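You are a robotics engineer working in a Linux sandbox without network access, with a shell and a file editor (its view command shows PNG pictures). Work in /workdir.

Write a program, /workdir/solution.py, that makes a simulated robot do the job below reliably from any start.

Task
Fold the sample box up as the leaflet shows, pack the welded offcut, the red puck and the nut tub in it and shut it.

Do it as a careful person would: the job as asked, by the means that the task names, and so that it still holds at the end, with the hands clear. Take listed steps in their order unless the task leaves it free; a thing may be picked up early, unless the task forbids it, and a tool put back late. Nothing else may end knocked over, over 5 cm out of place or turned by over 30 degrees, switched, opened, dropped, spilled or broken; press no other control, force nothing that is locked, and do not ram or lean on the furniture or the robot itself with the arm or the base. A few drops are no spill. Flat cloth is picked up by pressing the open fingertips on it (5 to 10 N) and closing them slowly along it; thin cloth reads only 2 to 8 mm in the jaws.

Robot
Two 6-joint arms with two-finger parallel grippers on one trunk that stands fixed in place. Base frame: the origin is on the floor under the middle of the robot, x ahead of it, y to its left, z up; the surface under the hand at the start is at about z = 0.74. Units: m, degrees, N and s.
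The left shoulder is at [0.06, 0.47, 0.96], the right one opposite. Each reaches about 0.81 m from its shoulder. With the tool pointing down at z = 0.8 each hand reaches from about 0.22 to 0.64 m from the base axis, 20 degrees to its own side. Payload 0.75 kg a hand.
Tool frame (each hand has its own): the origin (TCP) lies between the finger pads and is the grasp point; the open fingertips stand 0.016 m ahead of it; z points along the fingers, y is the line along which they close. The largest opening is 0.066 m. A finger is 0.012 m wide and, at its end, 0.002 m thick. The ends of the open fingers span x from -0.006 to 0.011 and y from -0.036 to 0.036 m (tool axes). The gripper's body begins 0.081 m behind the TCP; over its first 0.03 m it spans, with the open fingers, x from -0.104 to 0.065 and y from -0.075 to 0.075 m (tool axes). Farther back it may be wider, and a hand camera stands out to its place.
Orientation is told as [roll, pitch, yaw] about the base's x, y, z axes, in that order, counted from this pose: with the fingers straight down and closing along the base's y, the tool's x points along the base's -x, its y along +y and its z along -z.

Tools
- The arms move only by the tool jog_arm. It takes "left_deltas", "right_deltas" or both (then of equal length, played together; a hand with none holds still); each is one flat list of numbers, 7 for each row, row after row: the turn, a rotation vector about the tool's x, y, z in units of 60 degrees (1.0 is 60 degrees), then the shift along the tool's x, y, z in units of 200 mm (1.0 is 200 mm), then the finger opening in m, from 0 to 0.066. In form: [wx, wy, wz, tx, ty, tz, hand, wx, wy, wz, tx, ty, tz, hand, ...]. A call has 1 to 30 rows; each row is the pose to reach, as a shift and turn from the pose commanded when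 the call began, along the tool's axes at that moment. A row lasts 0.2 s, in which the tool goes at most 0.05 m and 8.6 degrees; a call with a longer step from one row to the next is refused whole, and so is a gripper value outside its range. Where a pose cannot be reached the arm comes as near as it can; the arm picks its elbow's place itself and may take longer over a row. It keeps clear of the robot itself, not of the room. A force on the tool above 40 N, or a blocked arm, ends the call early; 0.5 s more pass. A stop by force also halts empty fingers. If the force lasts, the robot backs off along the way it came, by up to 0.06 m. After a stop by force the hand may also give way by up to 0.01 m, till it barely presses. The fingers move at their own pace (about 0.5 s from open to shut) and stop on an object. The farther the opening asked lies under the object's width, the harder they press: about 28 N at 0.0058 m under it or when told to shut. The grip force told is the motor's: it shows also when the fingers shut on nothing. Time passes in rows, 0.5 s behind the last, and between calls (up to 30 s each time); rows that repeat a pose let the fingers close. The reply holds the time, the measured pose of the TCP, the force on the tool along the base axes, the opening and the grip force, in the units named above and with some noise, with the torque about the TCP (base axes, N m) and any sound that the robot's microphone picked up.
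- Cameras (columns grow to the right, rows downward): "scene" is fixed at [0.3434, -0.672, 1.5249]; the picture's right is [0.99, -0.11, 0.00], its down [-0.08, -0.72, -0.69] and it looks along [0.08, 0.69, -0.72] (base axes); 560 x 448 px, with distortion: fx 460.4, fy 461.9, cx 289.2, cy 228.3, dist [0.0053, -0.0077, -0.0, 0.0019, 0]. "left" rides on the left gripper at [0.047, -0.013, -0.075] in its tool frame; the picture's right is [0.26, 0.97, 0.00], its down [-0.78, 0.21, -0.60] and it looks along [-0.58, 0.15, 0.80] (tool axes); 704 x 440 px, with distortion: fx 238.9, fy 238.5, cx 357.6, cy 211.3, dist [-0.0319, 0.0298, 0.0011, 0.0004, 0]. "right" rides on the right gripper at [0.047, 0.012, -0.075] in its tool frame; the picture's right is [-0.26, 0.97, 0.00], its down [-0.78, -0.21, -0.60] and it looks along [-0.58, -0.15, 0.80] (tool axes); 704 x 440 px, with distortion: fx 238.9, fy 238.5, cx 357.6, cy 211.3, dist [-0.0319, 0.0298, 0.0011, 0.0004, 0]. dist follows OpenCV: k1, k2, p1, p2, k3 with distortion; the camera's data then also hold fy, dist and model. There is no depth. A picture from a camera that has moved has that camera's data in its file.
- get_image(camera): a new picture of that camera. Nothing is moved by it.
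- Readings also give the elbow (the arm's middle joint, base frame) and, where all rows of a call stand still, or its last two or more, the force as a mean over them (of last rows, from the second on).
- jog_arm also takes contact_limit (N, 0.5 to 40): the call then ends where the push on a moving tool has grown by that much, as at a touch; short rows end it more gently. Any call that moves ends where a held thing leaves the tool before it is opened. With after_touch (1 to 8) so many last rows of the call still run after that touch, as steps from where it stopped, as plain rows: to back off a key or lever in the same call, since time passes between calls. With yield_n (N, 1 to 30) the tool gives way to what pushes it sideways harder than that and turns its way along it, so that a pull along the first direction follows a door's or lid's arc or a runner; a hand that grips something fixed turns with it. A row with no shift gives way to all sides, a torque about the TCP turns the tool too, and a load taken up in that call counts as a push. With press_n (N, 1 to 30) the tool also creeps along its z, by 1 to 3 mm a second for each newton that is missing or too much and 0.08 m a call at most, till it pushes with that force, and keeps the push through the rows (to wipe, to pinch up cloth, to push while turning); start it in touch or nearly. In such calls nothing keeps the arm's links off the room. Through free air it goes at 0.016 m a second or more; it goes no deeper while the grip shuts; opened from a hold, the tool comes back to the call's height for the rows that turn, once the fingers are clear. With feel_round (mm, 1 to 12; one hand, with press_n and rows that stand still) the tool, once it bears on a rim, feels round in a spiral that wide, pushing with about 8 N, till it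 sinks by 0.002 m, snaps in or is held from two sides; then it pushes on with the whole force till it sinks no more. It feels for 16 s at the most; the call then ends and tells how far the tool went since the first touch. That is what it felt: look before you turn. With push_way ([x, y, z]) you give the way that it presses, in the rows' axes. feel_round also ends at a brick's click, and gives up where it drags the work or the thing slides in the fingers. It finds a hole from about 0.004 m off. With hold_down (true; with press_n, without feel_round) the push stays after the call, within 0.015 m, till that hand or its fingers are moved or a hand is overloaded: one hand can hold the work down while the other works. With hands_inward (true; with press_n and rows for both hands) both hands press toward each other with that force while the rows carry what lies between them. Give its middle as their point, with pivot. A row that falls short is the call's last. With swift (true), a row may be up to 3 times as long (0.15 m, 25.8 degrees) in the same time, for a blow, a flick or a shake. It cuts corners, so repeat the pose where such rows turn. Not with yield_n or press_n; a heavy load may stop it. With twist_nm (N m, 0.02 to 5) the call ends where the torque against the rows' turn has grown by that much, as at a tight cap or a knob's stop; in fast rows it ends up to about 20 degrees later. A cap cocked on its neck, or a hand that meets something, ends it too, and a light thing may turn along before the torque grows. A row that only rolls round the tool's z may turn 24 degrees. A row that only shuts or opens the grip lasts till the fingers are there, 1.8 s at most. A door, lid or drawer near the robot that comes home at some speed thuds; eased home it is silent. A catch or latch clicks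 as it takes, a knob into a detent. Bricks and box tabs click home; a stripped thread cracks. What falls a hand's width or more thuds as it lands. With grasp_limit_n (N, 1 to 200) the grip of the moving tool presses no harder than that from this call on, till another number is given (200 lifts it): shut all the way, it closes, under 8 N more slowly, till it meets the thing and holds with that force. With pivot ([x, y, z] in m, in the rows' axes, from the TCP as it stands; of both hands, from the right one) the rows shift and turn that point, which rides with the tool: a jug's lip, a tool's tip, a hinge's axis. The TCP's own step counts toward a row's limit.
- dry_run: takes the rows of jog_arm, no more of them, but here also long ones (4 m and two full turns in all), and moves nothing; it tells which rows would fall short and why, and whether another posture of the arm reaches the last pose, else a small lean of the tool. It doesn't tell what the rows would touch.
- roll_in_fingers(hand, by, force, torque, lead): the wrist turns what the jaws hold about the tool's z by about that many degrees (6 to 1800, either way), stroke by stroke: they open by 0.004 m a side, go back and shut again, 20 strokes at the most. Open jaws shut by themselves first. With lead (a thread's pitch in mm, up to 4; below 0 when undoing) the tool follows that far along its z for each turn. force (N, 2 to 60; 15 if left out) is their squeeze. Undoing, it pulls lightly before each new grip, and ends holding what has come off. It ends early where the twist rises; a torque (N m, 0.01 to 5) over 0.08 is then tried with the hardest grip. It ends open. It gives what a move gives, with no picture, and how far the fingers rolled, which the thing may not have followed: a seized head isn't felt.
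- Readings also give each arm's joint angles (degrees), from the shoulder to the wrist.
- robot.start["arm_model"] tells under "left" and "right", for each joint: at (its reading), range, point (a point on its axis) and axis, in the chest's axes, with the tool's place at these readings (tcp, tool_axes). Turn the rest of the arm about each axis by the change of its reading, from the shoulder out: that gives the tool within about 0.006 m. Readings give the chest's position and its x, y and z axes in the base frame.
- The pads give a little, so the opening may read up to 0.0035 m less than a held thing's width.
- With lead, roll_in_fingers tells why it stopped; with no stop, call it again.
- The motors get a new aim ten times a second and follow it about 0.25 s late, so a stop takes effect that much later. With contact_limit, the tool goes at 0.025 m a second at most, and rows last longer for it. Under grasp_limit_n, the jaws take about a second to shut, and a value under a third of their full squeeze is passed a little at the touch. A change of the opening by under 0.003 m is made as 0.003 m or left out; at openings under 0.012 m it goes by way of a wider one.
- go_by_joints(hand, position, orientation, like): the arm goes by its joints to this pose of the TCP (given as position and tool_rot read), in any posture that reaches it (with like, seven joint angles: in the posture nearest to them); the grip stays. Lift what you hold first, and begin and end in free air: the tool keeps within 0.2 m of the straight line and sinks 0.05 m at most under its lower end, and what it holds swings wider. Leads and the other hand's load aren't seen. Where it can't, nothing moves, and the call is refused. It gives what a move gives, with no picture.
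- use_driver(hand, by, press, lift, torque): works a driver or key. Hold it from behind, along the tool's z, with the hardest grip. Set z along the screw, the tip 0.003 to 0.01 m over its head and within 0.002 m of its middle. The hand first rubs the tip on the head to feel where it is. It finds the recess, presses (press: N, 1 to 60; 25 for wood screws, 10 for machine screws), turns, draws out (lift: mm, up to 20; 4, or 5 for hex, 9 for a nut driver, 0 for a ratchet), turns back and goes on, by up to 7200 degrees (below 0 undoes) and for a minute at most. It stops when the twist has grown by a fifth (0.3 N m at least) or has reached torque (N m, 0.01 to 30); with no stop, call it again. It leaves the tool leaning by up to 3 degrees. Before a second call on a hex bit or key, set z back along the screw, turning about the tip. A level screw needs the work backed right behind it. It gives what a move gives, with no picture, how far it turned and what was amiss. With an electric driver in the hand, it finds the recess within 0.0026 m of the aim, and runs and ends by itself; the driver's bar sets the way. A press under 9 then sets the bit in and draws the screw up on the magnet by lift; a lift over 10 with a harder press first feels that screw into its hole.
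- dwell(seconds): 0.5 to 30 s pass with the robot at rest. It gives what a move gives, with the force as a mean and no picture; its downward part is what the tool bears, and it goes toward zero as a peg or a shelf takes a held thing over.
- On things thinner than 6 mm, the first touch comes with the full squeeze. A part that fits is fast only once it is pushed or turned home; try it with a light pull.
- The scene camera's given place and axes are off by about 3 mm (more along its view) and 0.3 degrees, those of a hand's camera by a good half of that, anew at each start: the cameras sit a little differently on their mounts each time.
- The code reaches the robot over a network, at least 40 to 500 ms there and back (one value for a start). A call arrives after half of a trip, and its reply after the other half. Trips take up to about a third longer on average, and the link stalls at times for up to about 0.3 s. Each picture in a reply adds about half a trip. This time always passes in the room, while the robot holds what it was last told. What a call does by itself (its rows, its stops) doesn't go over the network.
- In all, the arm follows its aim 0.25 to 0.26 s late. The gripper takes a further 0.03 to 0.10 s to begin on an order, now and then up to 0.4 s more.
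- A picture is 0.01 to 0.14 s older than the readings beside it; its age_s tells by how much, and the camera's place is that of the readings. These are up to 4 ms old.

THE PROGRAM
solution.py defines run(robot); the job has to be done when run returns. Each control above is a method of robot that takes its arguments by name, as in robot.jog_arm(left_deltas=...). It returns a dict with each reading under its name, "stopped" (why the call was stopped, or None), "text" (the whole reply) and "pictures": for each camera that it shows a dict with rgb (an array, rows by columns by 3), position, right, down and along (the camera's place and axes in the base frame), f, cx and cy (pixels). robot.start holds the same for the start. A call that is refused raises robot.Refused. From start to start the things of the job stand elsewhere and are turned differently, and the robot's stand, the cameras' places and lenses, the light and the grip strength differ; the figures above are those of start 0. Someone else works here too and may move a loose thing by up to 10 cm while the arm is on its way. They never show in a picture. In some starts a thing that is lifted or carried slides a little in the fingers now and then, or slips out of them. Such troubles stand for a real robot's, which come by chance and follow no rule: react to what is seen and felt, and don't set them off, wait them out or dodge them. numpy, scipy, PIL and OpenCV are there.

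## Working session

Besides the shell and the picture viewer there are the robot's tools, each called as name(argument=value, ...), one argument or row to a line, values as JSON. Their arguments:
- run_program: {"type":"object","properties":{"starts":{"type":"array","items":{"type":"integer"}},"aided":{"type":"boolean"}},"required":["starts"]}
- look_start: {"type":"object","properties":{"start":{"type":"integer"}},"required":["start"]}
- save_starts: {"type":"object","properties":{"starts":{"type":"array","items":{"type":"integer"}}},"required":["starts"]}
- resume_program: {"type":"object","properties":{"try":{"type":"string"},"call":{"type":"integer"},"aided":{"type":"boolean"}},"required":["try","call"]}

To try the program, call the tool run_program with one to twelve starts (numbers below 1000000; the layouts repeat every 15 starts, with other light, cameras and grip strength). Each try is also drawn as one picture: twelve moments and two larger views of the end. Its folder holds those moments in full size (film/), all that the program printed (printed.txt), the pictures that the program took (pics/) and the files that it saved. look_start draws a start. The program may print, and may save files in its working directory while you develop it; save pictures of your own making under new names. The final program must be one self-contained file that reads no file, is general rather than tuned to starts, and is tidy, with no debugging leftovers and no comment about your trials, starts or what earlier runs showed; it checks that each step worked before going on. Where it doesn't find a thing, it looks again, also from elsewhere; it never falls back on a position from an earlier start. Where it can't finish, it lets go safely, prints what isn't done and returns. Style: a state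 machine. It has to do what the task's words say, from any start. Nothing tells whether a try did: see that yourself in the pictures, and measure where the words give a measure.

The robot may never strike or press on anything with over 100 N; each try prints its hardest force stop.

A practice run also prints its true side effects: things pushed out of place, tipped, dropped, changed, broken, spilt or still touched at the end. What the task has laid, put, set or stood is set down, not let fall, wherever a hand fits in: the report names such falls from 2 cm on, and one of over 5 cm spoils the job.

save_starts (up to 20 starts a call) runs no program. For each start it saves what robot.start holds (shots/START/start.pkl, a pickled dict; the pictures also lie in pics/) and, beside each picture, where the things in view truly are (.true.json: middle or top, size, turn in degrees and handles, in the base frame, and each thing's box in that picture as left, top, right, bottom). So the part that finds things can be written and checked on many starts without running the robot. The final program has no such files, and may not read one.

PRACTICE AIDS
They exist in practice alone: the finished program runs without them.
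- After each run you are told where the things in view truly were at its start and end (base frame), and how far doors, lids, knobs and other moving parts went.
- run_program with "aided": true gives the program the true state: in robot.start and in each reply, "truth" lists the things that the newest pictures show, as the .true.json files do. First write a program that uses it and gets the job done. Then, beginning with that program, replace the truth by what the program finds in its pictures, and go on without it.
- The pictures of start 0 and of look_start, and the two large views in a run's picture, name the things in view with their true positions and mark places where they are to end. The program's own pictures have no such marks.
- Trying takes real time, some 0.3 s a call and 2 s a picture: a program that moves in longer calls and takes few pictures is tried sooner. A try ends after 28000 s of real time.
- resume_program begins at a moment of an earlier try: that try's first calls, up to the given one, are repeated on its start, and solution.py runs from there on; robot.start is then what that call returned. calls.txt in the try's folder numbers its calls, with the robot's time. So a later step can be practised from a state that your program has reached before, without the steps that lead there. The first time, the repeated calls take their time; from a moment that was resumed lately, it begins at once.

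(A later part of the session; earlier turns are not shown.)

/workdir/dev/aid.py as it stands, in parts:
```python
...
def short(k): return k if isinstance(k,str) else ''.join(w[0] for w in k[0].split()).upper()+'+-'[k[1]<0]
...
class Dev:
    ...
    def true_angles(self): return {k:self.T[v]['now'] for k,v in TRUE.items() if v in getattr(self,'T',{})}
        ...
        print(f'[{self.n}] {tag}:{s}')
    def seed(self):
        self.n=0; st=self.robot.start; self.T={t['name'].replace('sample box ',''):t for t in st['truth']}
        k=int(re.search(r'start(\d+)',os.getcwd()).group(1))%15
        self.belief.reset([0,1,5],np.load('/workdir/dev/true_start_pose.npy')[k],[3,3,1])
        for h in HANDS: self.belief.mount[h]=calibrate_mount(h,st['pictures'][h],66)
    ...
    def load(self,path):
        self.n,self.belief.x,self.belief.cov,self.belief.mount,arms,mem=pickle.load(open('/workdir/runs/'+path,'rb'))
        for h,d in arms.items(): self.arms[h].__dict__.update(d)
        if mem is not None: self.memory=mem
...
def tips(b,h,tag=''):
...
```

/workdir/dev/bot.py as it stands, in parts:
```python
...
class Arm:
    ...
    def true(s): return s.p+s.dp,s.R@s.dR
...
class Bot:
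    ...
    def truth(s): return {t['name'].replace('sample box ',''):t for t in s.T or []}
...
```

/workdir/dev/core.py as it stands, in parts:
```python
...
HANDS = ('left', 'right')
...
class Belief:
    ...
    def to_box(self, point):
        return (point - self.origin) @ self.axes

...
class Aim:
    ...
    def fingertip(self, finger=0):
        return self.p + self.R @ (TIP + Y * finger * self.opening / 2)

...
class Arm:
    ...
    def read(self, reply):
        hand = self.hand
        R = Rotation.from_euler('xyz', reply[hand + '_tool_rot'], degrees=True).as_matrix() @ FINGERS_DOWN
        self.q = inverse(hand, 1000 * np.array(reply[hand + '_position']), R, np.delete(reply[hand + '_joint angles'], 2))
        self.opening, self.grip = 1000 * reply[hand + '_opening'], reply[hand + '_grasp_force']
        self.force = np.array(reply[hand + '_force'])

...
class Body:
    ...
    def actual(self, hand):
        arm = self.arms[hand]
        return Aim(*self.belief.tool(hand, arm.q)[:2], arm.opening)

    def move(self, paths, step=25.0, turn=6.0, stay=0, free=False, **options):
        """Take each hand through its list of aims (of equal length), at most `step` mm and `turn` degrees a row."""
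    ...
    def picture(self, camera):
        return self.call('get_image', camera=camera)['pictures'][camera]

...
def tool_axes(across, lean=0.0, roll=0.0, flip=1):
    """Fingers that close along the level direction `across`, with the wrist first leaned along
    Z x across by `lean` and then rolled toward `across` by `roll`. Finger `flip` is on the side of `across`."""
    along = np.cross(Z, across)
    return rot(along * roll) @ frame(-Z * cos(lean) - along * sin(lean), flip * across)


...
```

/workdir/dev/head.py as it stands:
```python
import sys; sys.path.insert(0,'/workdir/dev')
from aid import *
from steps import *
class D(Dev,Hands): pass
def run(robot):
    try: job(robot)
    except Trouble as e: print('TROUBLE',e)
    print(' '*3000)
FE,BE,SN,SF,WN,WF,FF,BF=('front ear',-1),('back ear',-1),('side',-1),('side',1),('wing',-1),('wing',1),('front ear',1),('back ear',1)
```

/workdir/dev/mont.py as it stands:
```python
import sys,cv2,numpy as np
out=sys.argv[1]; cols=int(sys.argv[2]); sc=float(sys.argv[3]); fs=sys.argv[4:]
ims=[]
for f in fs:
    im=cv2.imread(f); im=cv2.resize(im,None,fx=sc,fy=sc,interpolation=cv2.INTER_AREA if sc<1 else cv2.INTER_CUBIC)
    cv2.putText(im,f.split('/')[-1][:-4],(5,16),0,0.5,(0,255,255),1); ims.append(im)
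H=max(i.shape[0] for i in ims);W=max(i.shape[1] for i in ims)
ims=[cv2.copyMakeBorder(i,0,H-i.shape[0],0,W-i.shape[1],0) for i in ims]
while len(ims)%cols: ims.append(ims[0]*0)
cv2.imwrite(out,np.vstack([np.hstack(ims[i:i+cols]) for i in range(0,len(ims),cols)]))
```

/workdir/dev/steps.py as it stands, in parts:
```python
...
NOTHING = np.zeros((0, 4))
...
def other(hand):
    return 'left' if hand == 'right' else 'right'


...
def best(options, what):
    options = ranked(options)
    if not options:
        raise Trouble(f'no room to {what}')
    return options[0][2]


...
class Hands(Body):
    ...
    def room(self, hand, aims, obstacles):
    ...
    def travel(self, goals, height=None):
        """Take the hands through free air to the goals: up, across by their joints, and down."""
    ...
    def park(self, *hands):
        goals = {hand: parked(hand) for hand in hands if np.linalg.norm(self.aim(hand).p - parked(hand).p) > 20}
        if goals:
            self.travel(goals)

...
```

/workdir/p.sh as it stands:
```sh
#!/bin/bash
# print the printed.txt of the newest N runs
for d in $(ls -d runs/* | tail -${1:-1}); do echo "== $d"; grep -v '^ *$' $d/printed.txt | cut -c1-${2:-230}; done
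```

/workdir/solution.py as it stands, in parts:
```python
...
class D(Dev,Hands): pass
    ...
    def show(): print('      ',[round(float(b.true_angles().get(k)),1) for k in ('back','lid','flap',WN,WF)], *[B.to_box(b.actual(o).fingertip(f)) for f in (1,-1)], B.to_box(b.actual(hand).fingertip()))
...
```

resume_program(
  try="056_start13",
  call=553,
  aided=true,
)

```text
start 13: the program crashed; ended at 992 s after 11 calls; force stops 0; side effects: labbox roll is still touched; picture: runs/060_start13/film.png
truly, at the start (base frame, m): sample box middle [0.418, -0.005, 0.741], turned -11.0 degrees; welded offcut middle [0.452, -0.307, 0.751], turned 140.0 degrees; sample box inside top [0.418, -0.003, 0.743], turned -11.0 degrees; red puck middle [0.405, -0.23, 0.75], turned -86.0 degrees; nut tub middle [0.454, 0.294, 0.753], turned -41.0 degrees; sample box left back ear middle [0.333, 0.091, 0.741], turned to 0.0 degrees (shut 90.0, open 0.0); sample box left lid wing middle [0.357, 0.163, 0.741], turned to 0.0 degrees (shut 90.0, open 0.0); sample box left side middle [0.317, 0.015, 0.741], turned to 0.0 degrees (shut 90.0, open 0.0); sample box back wall middle [0.433, 0.071, 0.741], turned to -0.0 degrees (shut 90.0, open 0.0); sample box inner wall middle [0.394, -0.124, 0.741], turned to 0.0 degrees (shut 90.0, open 0.0); sample box lid middle [0.447, 0.142, 0.741], turned to -0.0 degrees (shut 90.0, open 0.0); sample box wall top middle [0.398, -0.103, 0.741], turned to -0.0 degrees (shut 90.0, open 0.0); sample box front wall middle [0.402, -0.081, 0.741], turned to -0.0 degrees (shut 90.0, open 0.0); sample box lid flap middle [0.461, 0.209, 0.741], turned to 0.0 degrees (shut 90.0, open 0.0); sample box left front ear middle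 [0.302, -0.062, 0.741], turned to 0.0 degrees (shut 90.0, open 0.0); sample box right front ear middle [0.503, -0.102, 0.741], turned to -0.0 degrees (shut 90.0, open 0.0)
truly, at the end (base frame, m): sample box middle [0.409, -0.023, 0.742], turned -6.0 degrees; welded offcut middle [0.452, -0.307, 0.751], turned 140.0 degrees; sample box inside top [0.409, -0.021, 0.743], turned -6.0 degrees; red puck middle [0.405, -0.23, 0.75], turned -86.0 degrees; nut tub middle [0.454, 0.294, 0.753], turned -41.0 degrees; sample box wall top middle [0.403, -0.079, 0.779], turned to 80.8 degrees (shut 90.0, open 0.0); sample box front wall middle [0.403, -0.082, 0.76], turned to 89.3 degrees (shut 90.0, open 0.0); sample box inner wall middle [0.404, -0.075, 0.761], turned to 97.9 degrees (shut 90.0, open 0.0); sample box right side middle [0.493, -0.032, 0.76], turned to 88.0 degrees (shut 90.0, open 0.0); sample box left front ear middle [0.342, -0.072, 0.761], turned to 89.4 degrees (shut 90.0, open 0.0); sample box right back ear middle [0.478, 0.025, 0.761], turned to 93.4 degrees (shut 90.0, open 0.0); sample box left side middle [0.325, -0.014, 0.76], turned to 88.4 degrees (shut 90.0, open 0.0); sample box back wall middle [0.417, 0.053, 0.748], turned to 21.4 degrees (shut 90.0, open 0.0); sample box left back ear middle [0.352, 0.038, 0.76], turned to 93.4 degrees (shut 90.0, open 0.0); sample box right lid wing middle [0.503, 0.109, 0.789], turned to 91.3 degrees (shut 90.0, open 0.0); sample box lid middle [0.424, 0.12, 0.775], turned to 0.7 degrees (shut 90.0, open 0.0)
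truly, parts that move: sample box left back ear turns from 90 (shut) to 0 (open) degrees: 0 at the start, 0 to 93.4 on the way, 93.4 at the end; sample box left lid wing turns from 90 (shut) to 0 (open) degrees: 0 at the start, 0 to 89.8 on the way, 89.8 at the end; sample box left side turns from 90 (shut) to 0 (open) degrees: 0 at the start, 0 to 88.4 on the way, 88.4 at the end; sample box back wall turns from 90 (shut) to 0 (open) degrees: -0 at the start, -0 to 21.4 on the way, 21.4 at the end; sample box inner wall turns from 90 (shut) to 0 (open) degrees: 0 at the start, 0 to 97.9 on the way, 97.9 at the end; sample box lid turns from 90 (shut) to 0 (open) degrees: -0 at the start, -0 to 0.7 on the way, 0.7 at the end; sample box wall top turns from 90 (shut) to 0 (open) degrees: -0 at the start, -0 to 80.8 on the way, 80.8 at the end; sample box front wall turns from 90 (shut) to 0 (open) degrees: -0 at the start, -0 to 89.3 on the way, 89.3 at the end
1 1 22 26.765227145111993 26.922064378061208
1 -1 15 26.476270861827985 16.901252717200975
-1 1 15 -18.727980670487455 -55.961266155109286
-1 -1 22 5.301065354846276 30.59957471027107
[-0.7 -7.  -7.1] 1 1 22 [np.float64(23.227818049089464), np.float64(31.083316409293374), np.float64(26.765227145111993), np.float64(26.922064378061208)]
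[564] anchor: front=89 top=81 inner=98 back=21 S+=88 BE+=93 W+=91 S-=88 FE-=89 BE-=93 W-=90 box[409 -23 742  -6] |r e[0 0 0] o49.4 F[10  8 13]
Traceback (most recent call last):
  File "solution.py", line 6, in run
    try: job(robot)
         ~~~^^^^^^^
  File "solution.py", line 37, in job
    b.move({o:[eased,anchor(s,flip,30,30)]},step=4,stay=1); b.report('anchor',o,True); show()
                                                                                       ~~~~^^
  File "solution.py", line 13, in show
    def show(): print('      ',[round(float(b.true_angles().get(k)),1) for k in ('back','lid','flap',WN,WF)], *[B.to_box(b.actual(o).fingertip(f)) for f in (1,-1)], B.to_box(b.actual(hand).fingertip()))
                                      ~~~~~^^^^^^^^^^^^^^^^^^^^^^^^
TypeError: float() argument must be a string or a real number, not 'NoneType'
```

```bash
cd /workdir; ./p.sh
```

```text
== runs/060_start13
1 1 22 26.765227145111993 26.922064378061208
1 -1 15 26.476270861827985 16.901252717200975
-1 1 15 -18.727980670487455 -55.961266155109286
-1 -1 22 5.301065354846276 30.59957471027107
[-0.7 -7.  -7.1] 1 1 22 [np.float64(23.227818049089464), np.float64(31.083316409293374), np.float64(26.765227145111993), np.float64(26.922064378061208)]
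[564] anchor: front=89 top=81 inner=98 back=21 S+=88 BE+=93 W+=91 S-=88 FE-=89 BE-=93 W-=90 box[409 -23 742  -6] |r e[0 0 0] o49.4 F[10  8 13]
Traceback (most recent call last):
  File "solution.py", line 6, in run
    try: job(robot)
         ~~~^^^^^^^
  File "solution.py", line 37, in job
    b.move({o:[eased,anchor(s,flip,30,30)]},step=4,stay=1); b.report('anchor',o,True); show()
                                                                                       ~~~~^^
  File "solution.py", line 13, in show
    def show(): print('      ',[round(float(b.true_angles().get(k)),1) for k in ('back','lid','flap',WN,WF)], *[B.to_box(b.actual(o).fingertip(f)) for f in (1,-1)], B.to_box(b.actual(hand).fingertip()))
                                      ~~~~~^^^^^^^^^^^^^^^^^^^^^^^^
TypeError: float() argument must be a string or a real number, not 'NoneType'
```

```bash
cd /workdir; python3 - <<'E'
import re
p='dev/aid.py'; s=open(p).read()
s=s.replace("    def seed(self):","""    def show(self,*names,hands=HANDS):
        A=self.true_angles(); B=self.belief
        print('      ',' '.join(f"{short(k)}={A[k]:.1f}" if k in A else f'{short(k)}=?' for k in names),*[B.to_box(self.actual(h).fingertip(f)) for h in hands for f in ((1,-1) if self.arms[h].opening>5 else (0,))])
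    def seed(self):""")
open(p,'w').write(s)
p='dev/head.py'; s=open(p).read()
s=s.replace("    print(' '*3000)","    except Exception:\n        import traceback; print(traceback.format_exc()[-900:])\n    print(' '*3000)")
open(p,'w').write(s)
s=open('solution.py').read(); body=s[s.index('def job'):]
body=re.sub(r"    def show\(\):.*\n","    def show(): b.show('back','lid','flap')\n",body)
open('solution.py','w').write(open('dev/head.py').read()+body)
E
```

```text
(no output)
```

resume_program(
  try="056_start13",
  call=553,
  aided=true,
)

```text
start 13: the program ran to its end; ended at 1009 s after 22 calls; force stops 1, the hardest at 40 N; side effects: labbox flap is still touched; picture: runs/061_start13/film.png
truly, at the start (base frame, m): sample box middle [0.418, -0.005, 0.741], turned -11.0 degrees; welded offcut middle [0.452, -0.307, 0.751], turned 140.0 degrees; sample box inside top [0.418, -0.003, 0.743], turned -11.0 degrees; red puck middle [0.405, -0.23, 0.75], turned -86.0 degrees; nut tub middle [0.454, 0.294, 0.753], turned -41.0 degrees; sample box left back ear middle [0.333, 0.091, 0.741], turned to 0.0 degrees (shut 90.0, open 0.0); sample box left lid wing middle [0.357, 0.163, 0.741], turned to 0.0 degrees (shut 90.0, open 0.0); sample box left side middle [0.317, 0.015, 0.741], turned to 0.0 degrees (shut 90.0, open 0.0); sample box back wall middle [0.433, 0.071, 0.741], turned to -0.0 degrees (shut 90.0, open 0.0); sample box inner wall middle [0.394, -0.124, 0.741], turned to 0.0 degrees (shut 90.0, open 0.0); sample box lid middle [0.447, 0.142, 0.741], turned to -0.0 degrees (shut 90.0, open 0.0); sample box wall top middle [0.398, -0.103, 0.741], turned to -0.0 degrees (shut 90.0, open 0.0); sample box front wall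 middle [0.402, -0.081, 0.741], turned to -0.0 degrees (shut 90.0, open 0.0); sample box lid flap middle [0.461, 0.209, 0.741], turned to 0.0 degrees (shut 90.0, open 0.0); sample box left front ear middle [0.302, -0.062, 0.741], turned to 0.0 degrees (shut 90.0, open 0.0); sample box right front ear middle [0.503, -0.102, 0.741], turned to -0.0 degrees (shut 90.0, open 0.0)
truly, at the end (base frame, m): sample box middle [0.41, -0.065, 0.79], turned 9.0 degrees; welded offcut middle [0.452, -0.307, 0.751], turned 140.0 degrees; sample box inside top [0.41, -0.065, 0.792], turned 9.0 degrees; red puck middle [0.405, -0.23, 0.75], turned -86.0 degrees; nut tub middle [0.454, 0.294, 0.753], turned -41.0 degrees; sample box back wall middle [0.404, -0.03, 0.858], turned to 26.2 degrees (shut 90.0, open 0.0); sample box right front ear middle [0.478, -0.101, 0.754], turned to 89.4 degrees (shut 90.0, open 0.0); sample box wall top middle [0.419, -0.126, 0.764], turned to 80.9 degrees (shut 90.0, open 0.0); sample box inner wall middle [0.417, -0.11, 0.757], turned to 97.9 degrees (shut 90.0, open 0.0); sample box right side middle [0.496, -0.067, 0.8], turned to 88.0 degrees (shut 90.0, open 0.0); sample box front wall middle [0.417, -0.113, 0.751], turned to 89.2 degrees (shut 90.0, open 0.0); sample box left back ear middle [0.345, -0.061, 0.846], turned to 93.4 degrees (shut 90.0, open 0.0); sample box lid middle [0.403, -0.023, 0.93], turned to 1.3 degrees (shut 90.0, open 0.0); sample box right back ear middle [0.47, -0.041, 0.846], turned to 93.3 degrees (shut 90.0, open 0.0); sample box left side middle [0.329, -0.093, 0.8], turned to 88.4 degrees (shut 90.0, open 0.0); sample box left lid wing middle [0.326, -0.048, 0.934], turned to 89.8 degrees (shut 90.0, open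 0.0)
truly, parts that move: sample box left back ear turns from 90 (shut) to 0 (open) degrees: 0 at the start, 0 to 93.4 on the way, 93.4 at the end; sample box left lid wing turns from 90 (shut) to 0 (open) degrees: 0 at the start, 0 to 89.8 on the way, 89.8 at the end; sample box left side turns from 90 (shut) to 0 (open) degrees: 0 at the start, 0 to 88.4 on the way, 88.4 at the end; sample box back wall turns from 90 (shut) to 0 (open) degrees: -0 at the start, -0 to 53 on the way, 26.2 at the end; sample box inner wall turns from 90 (shut) to 0 (open) degrees: 0 at the start, 0 to 97.9 on the way, 97.9 at the end; sample box lid turns from 90 (shut) to 0 (open) degrees: -0 at the start, -0 to 9.3 on the way, 1.3 at the end; sample box wall top turns from 90 (shut) to 0 (open) degrees: -0 at the start, -0 to 80.9 on the way, 80.9 at the end; sample box front wall turns from 90 (shut) to 0 (open) degrees: -0 at the start, -0 to 90 on the way, 89.2 at the end
```

```bash
cd /workdir; ./p.sh
```

```text
== runs/061_start13
1 1 22 26.765227145111993 26.922064378061208
1 -1 15 26.476270861827985 16.901252717200975
-1 1 15 -18.727980670487455 -55.961266155109286
-1 -1 22 5.301065354846276 30.59957471027107
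[-0.7 -7.  -7.1] 1 1 22 [np.float64(23.227818049089464), np.float64(31.083316409293374), np.float64(26.765227145111993), np.float64(26.922064378061208)]
[562] anchor: front=89 top=81 inner=98 back=21 S+=88 BE+=93 W+=91 S-=88 FE-=89 BE-=93 W-=90 box[410 -23 742  -6] |r e[1 0 0] o49.6 F[-1 -1 12]
       back=21.3 lid=0.6 flap=? [-110.6  373.9  222.5] [-136.7  313.2  222.2] [ 32.8 -81.   45.5] [ 75.5 -55.9  42.5]
[566] lid: flap=59 |l e[1 1 0] o0.0 F[-8  4  5] |r e[ 1 -1  0] o49.4 F[-1 -1 12]
[567] lid: back=34 lid=4 |l e[1 1 0] o0.0 F[ 0  1 -8] |r e[ 1 -1 -1] o49.4 F[-1 -3 11]
[568] lid: back=47 lid=8 |l e[2 1 0] o0.0 F[ 0  1 -8] |r e[ 2 -1 -1] o49.3 F[ 0 -2 10]
[569] lid: back=53 box[407 -27 752  -3] |l e[2 1 1] o0.0 F[ 0  1 -6] |r e[ 5 -3 -1] o49.3 F[ 0 -3 13]
[570] lid: back=49 box[407 -37 776   3] |l e[2 2 0] o0.0 F[-11   7   2] |r e[ 11 -10  -1] o49.6 F[ 0 -6 12]
[571] lid: lid=5 box[403 -54 788  13] |l e[1 2 0] o0.0 F[-11   9   2] |r e[ 15 -14  -3] o49.7 F[-1 -7 11]
[572] lid: back=27 lid=1 box[404 -45 789   5] |l e[-2 -1  0] o0.0 F[-10   9   2] |r e[-1 -2 -9] o49.9 F[0 1 4]
[573] 38: box[405 -49 792   5] |l e[-6 -5  0] o0.0 F[-9  9  4] |r e[ -1  -3 -10] o49.9 F[1 1 5]
[574] 52: box[406 -58 791   6] |l e[-3 -8 11] o0.0 F[-12  12  12] |r e[ -1  -3 -10] o49.9 F[1 0 3]
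   !! 575 stopped in row 3 (left hand): the force on the tool passed its limit at 40 N (the readings are from after the stop); the commanded pose is now the mea
TROUBLE stopped in row 3 (left hand): the force on the tool passed its limit at 40 N (the readings are from after the stop); the commanded pose is now the measured one
```

```bash
cd /workdir
python3 -c "
from PIL import Image
print(Image.open('v/layouts.png').size)"
```

```text
(1482, 1520)
```

View /workdir/v/layouts.png

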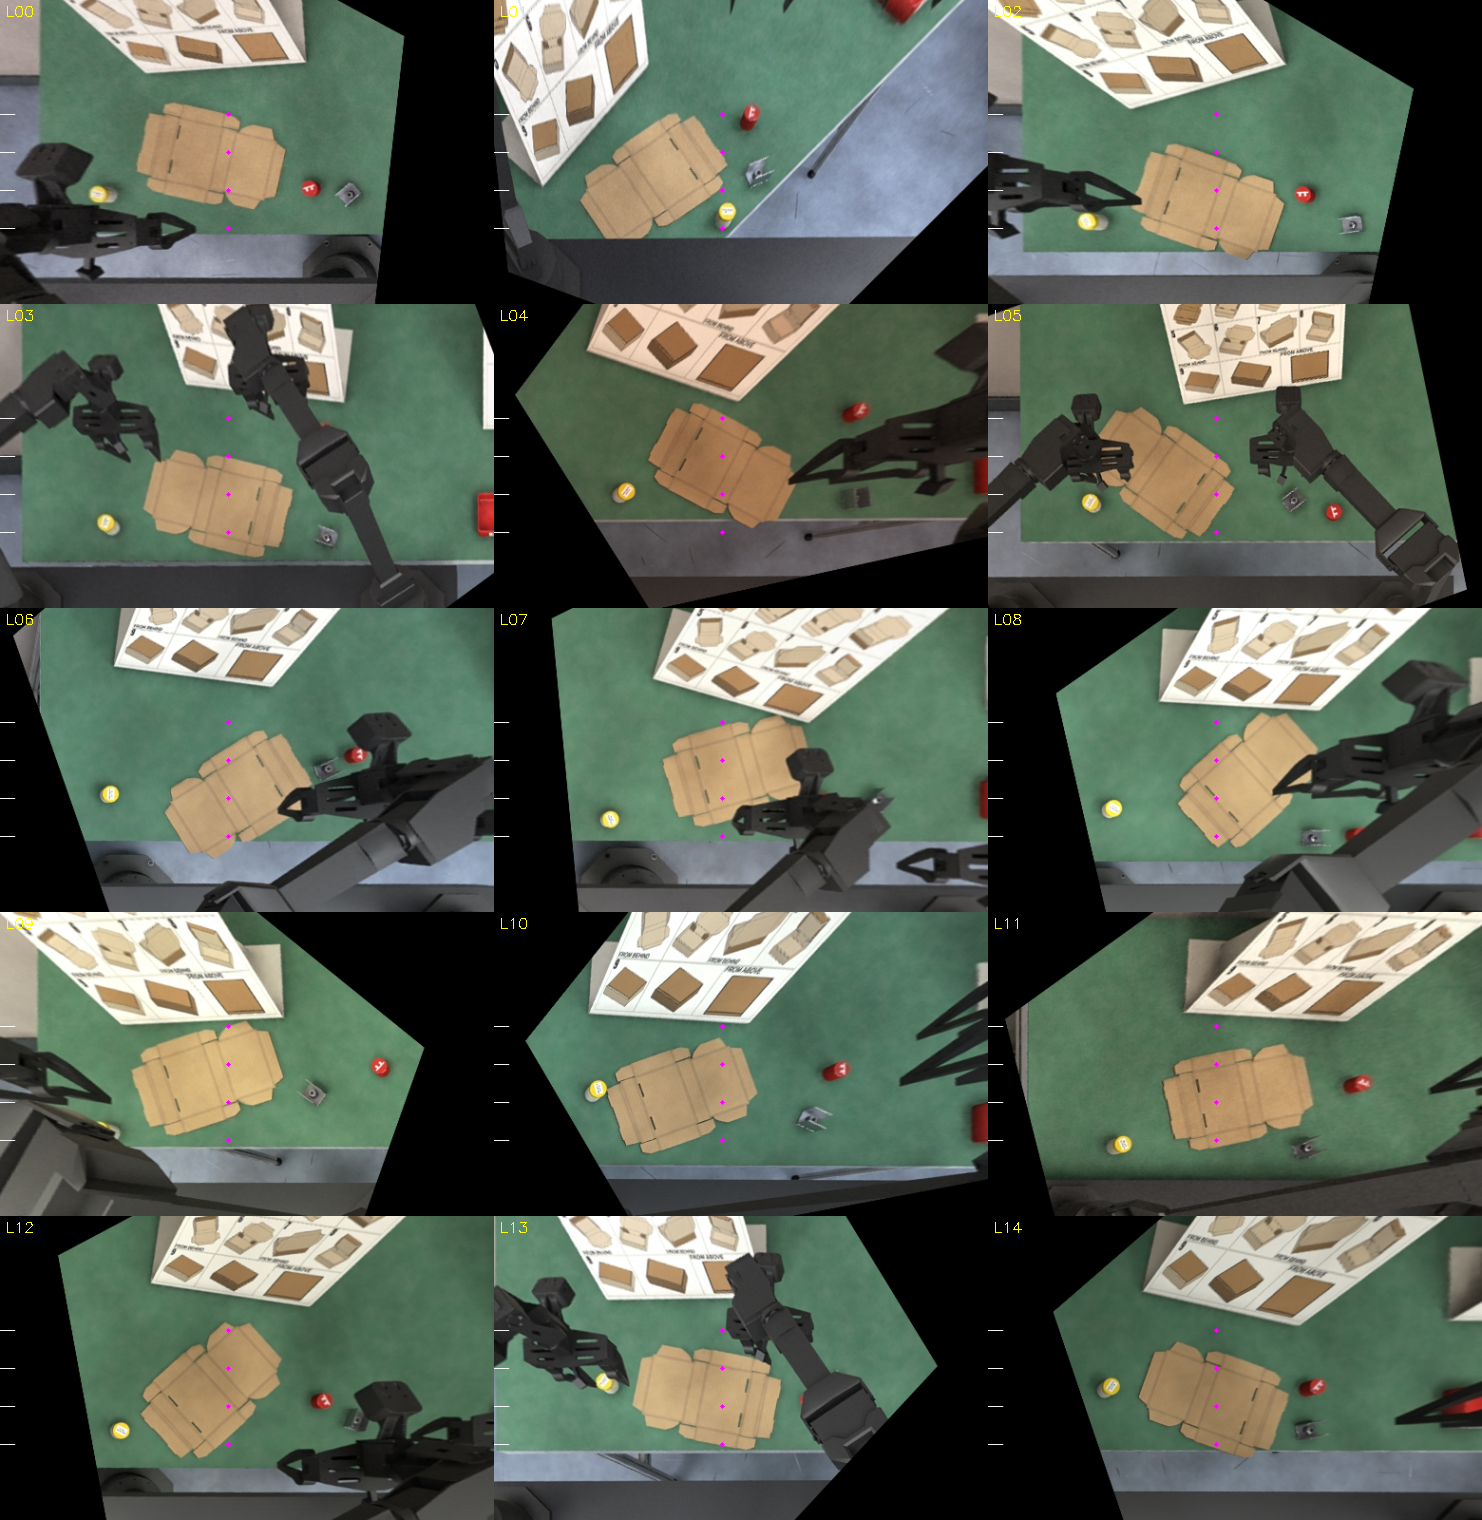

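```bash
cd /workdir; python3 - <<'E'
import json,glob,numpy as np
for k in range(15):
    T={}
    for f in glob.glob(f'shots/{k}/pics/*.true.json'):
        d=json.load(open(f))
        for t in (d if isinstance(d,list) else d.get('things',d)): T[t['name']]=t
    s=json.load(open(f'shots/{k}/pics/000_scene.json'))
    print(k,'cam',np.round(s['position'],2),*[f"{n[:11]}{[round(v*1000) for v in t['centre']][:2]}{t.get('yaw')}" for n,t in T.items() if not n.startswith('sample') and 'centre' in t])
print([t for n,t in T.items() if 'leaf' in n or 'tray' in n])
E
```

```text
0 cam [ 0.34 -0.67  1.52] welded offc[389, -325]-49.0 red puck[405, -226]108.0 nut tub[389, 312]-104.0
1 cam [-0.31  0.32  1.36] welded offc[423, -87]-68.0 red puck[566, -64]170.0 nut tub[310, 2]-92.0
2 cam [ 0.23 -0.79  1.5 ] welded offc[304, -361]99.0 red puck[383, -244]92.0 nut tub[313, 297]27.0
3 cam [-0.45 -0.66  2.16] welded offc[290, -258]-110.0 red puck[565, -258]38.0 nut tub[324, 311]-18.0
4 cam [0.14 0.73 1.38] welded offc[383, -331]-176.0 red puck[606, -334]150.0 nut tub[399, 272]-37.0
5 cam [-0.02 -0.14  2.07] welded offc[389, -218]-52.0 red puck[356, -322]-164.0 nut tub[381, 308]149.0
6 cam [0.29 0.6  1.59] welded offc[474, -252]-65.0 red puck[511, -323]6.0 nut tub[405, 323]-2.0
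7 cam [0.32 0.58 1.65] welded offc[392, -385]136.0 red puck[390, -243]54.0 nut tub[341, 311]23.0
8 cam [0.21 0.62 1.46] welded offc[294, -250]89.0 red puck[301, -360]-86.0 nut tub[370, 282]61.0
9 cam [ 0.09 -0.72  1.47] welded offc[422, -229]-126.0 red puck[487, -407]-43.0 nut tub[321, 301]2.0
10 cam [0.08 0.71 1.33] welded offc[351, -224]65.0 red puck[477, -282]1.0 nut tub[420, 345]13.0
11 cam [0.05 1.03 1.51] welded offc[278, -220]113.0 red puck[441, -344]-112.0 nut tub[282, 275]23.0
12 cam [0.32 0.59 1.6 ] welded offc[362, -333]-20.0 red puck[411, -239]31.0 nut tub[333, 288]63.0
13 cam [-0.11 -0.52  1.84] welded offc[452, -307]140.0 red puck[405, -230]-86.0 nut tub[454, 294]-41.0
14 cam [0.19 0.73 1.33] welded offc[337, -244]103.0 red puck[446, -245]137.0 nut tub[442, 289]-36.0
[]
```

```bash
cd /workdir; python3 dev/mont.py v/m.png 2 0.8 shots/1/pics/000_left.png shots/1/pics/000_right.png shots/8/pics/000_left.png shots/8/pics/000_right.png; python3 - <<'E'
import pickle
for k in range(15):
    s=pickle.load(open(f'shots/{k}/start.pkl','rb')); print(k,s['left_position'],s['right_position'],s['left_tool_rot'])
E
```

```text
0 [0.2691, 0.1046, 1.0644] [0.3138, -0.1615, 1.0481] [0.7, 0.5, -0.3]
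1 [0.2628, 0.1214, 1.0706] [0.3327, -0.118, 1.0351] [0.7, 0.4, -0.1]
2 [0.2798, 0.0713, 1.0496] [0.311, -0.1665, 1.063] [0.8, 0.4, -0.3]
3 [0.3458, 0.0683, 0.9917] [0.4103, -0.2592, 1.034] [0.9, 0.5, -0.3]
4 [0.3276, 0.132, 0.9933] [0.3544, -0.2206, 1.0185] [0.7, 0.5, -0.2]
5 [0.3689, 0.1937, 0.9889] [0.3742, -0.1845, 1.0012] [0.5, 0.7, -0.2]
6 [0.3439, 0.0767, 1.0366] [0.3135, -0.1632, 1.0487] [0.8, 0.7, -0.2]
7 [0.3362, 0.107, 0.9835] [0.2631, -0.1195, 1.0711] [0.8, 0.5, -0.2]
8 [0.3387, 0.0982, 1.0259] [0.3758, -0.2591, 1.069] [0.8, 0.6, -0.3]
9 [0.3707, 0.191, 0.9917] [0.2691, -0.1042, 1.0687] [0.6, 0.7, -0.1]
10 [0.2625, 0.1203, 1.0678] [0.4018, -0.1097, 0.9667] [0.7, 0.5, -0.2]
11 [0.2823, 0.0605, 1.0684] [0.3693, -0.1929, 0.9904] [0.8, 0.4, -0.3]
12 [0.2748, 0.0897, 1.0598] [0.317, -0.1543, 1.0428] [0.8, 0.4, -0.2]
13 [0.3349, 0.1108, 1.0042] [0.3797, -0.2456, 0.9955] [0.6, 0.5, -0.1]
14 [0.2826, 0.0569, 1.0402] [0.3768, -0.2714, 1.0373] [0.9, 0.6, -0.3]
```

View /workdir/v/m.png

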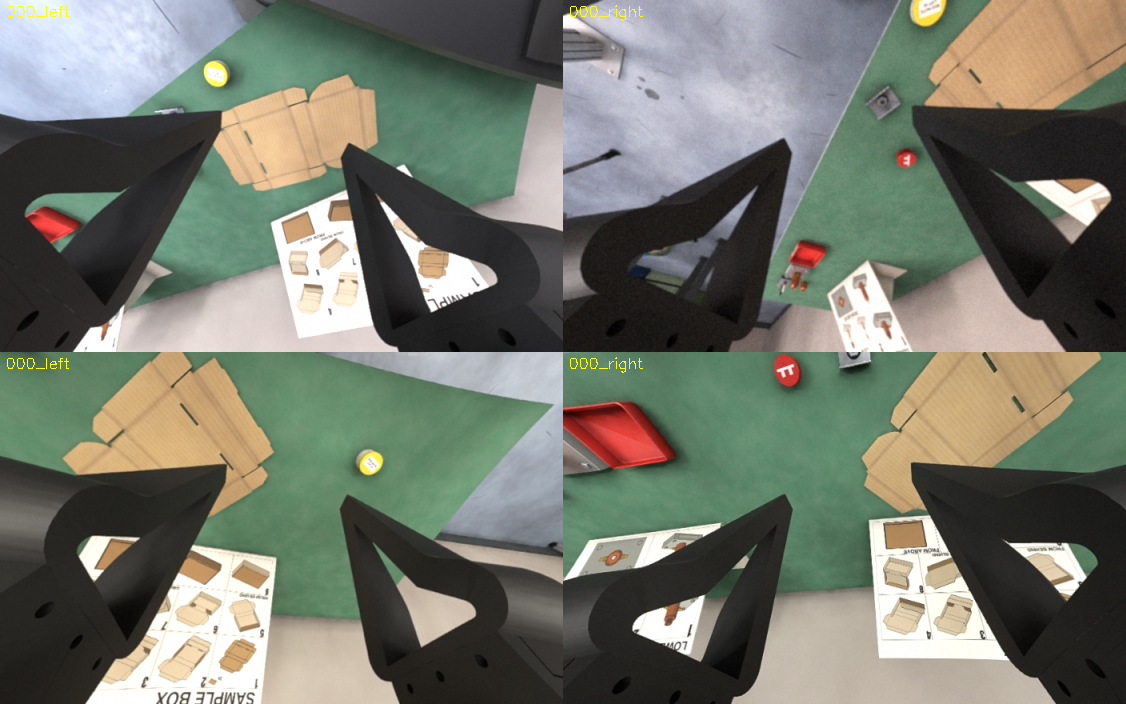

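```bash
cd /workdir; cat dev/head.py > solution.py; cat >> solution.py <<'E'
def job(robot):
    b=D(robot); b.seed(); B=b.belief; data=[]; truth={}
    def shot(cam,tag):
        p=b.picture(cam); truth.update(b.T); data.append(dict(tag=tag,cam=cam,pic=p,q=b.arms[cam].q if cam!='scene' else None))
    for pitch in (-10,18):
        goals={h:Aim([330+2.5*pitch,np.sign(SHOULDER[h][1])*190,1080],rot(-Y*pitch)@FINGERS_DOWN,OPEN) for h in HANDS}
        b.move({h:[g] for h,g in goals.items()},free=True,stay=1)
        for h in HANDS: shot(h,f's{pitch}')
    b.park(*HANDS); shot('scene','park')
    for name,z in (('welded offcut',752),('red puck',752),('nut tub',754)):
        t=truth[name]; c=vec(*(1000*np.array(t['centre'][:2])),z)
        heads=[t['yaw']+90] if name[0]=='w' else range(0,180,15)
        opts=[]
        for h,hd,lean,flip in itertools.product(HANDS,heads,(0,-10,10,-20,20),(1,-1)):
            a=Aim.tip(c,tool_axes(vec(cos(hd),sin(hd),0),lean,0,flip),OPEN)
            opts.append((b.room(h,[a,a.but(Z*70)],NOTHING),0.3*abs(lean),(h,a)))
        h,a=best(opts,name); b.park(other(h))
        b.travel({h:a.but(Z*70)},TABLE+120); shot(h,name+' 70')
        b.move({h:[a.but(Z*28)]},free=True,stay=1); shot(h,name+' 28')
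    pickle.dump(dict(data=data,truth=truth,mount=B.mount),open('data.pkl','wb'))
E
cd dev; for k in 1; do python3 - <<'E'
E
done; echo ok
```

```text
ok
```

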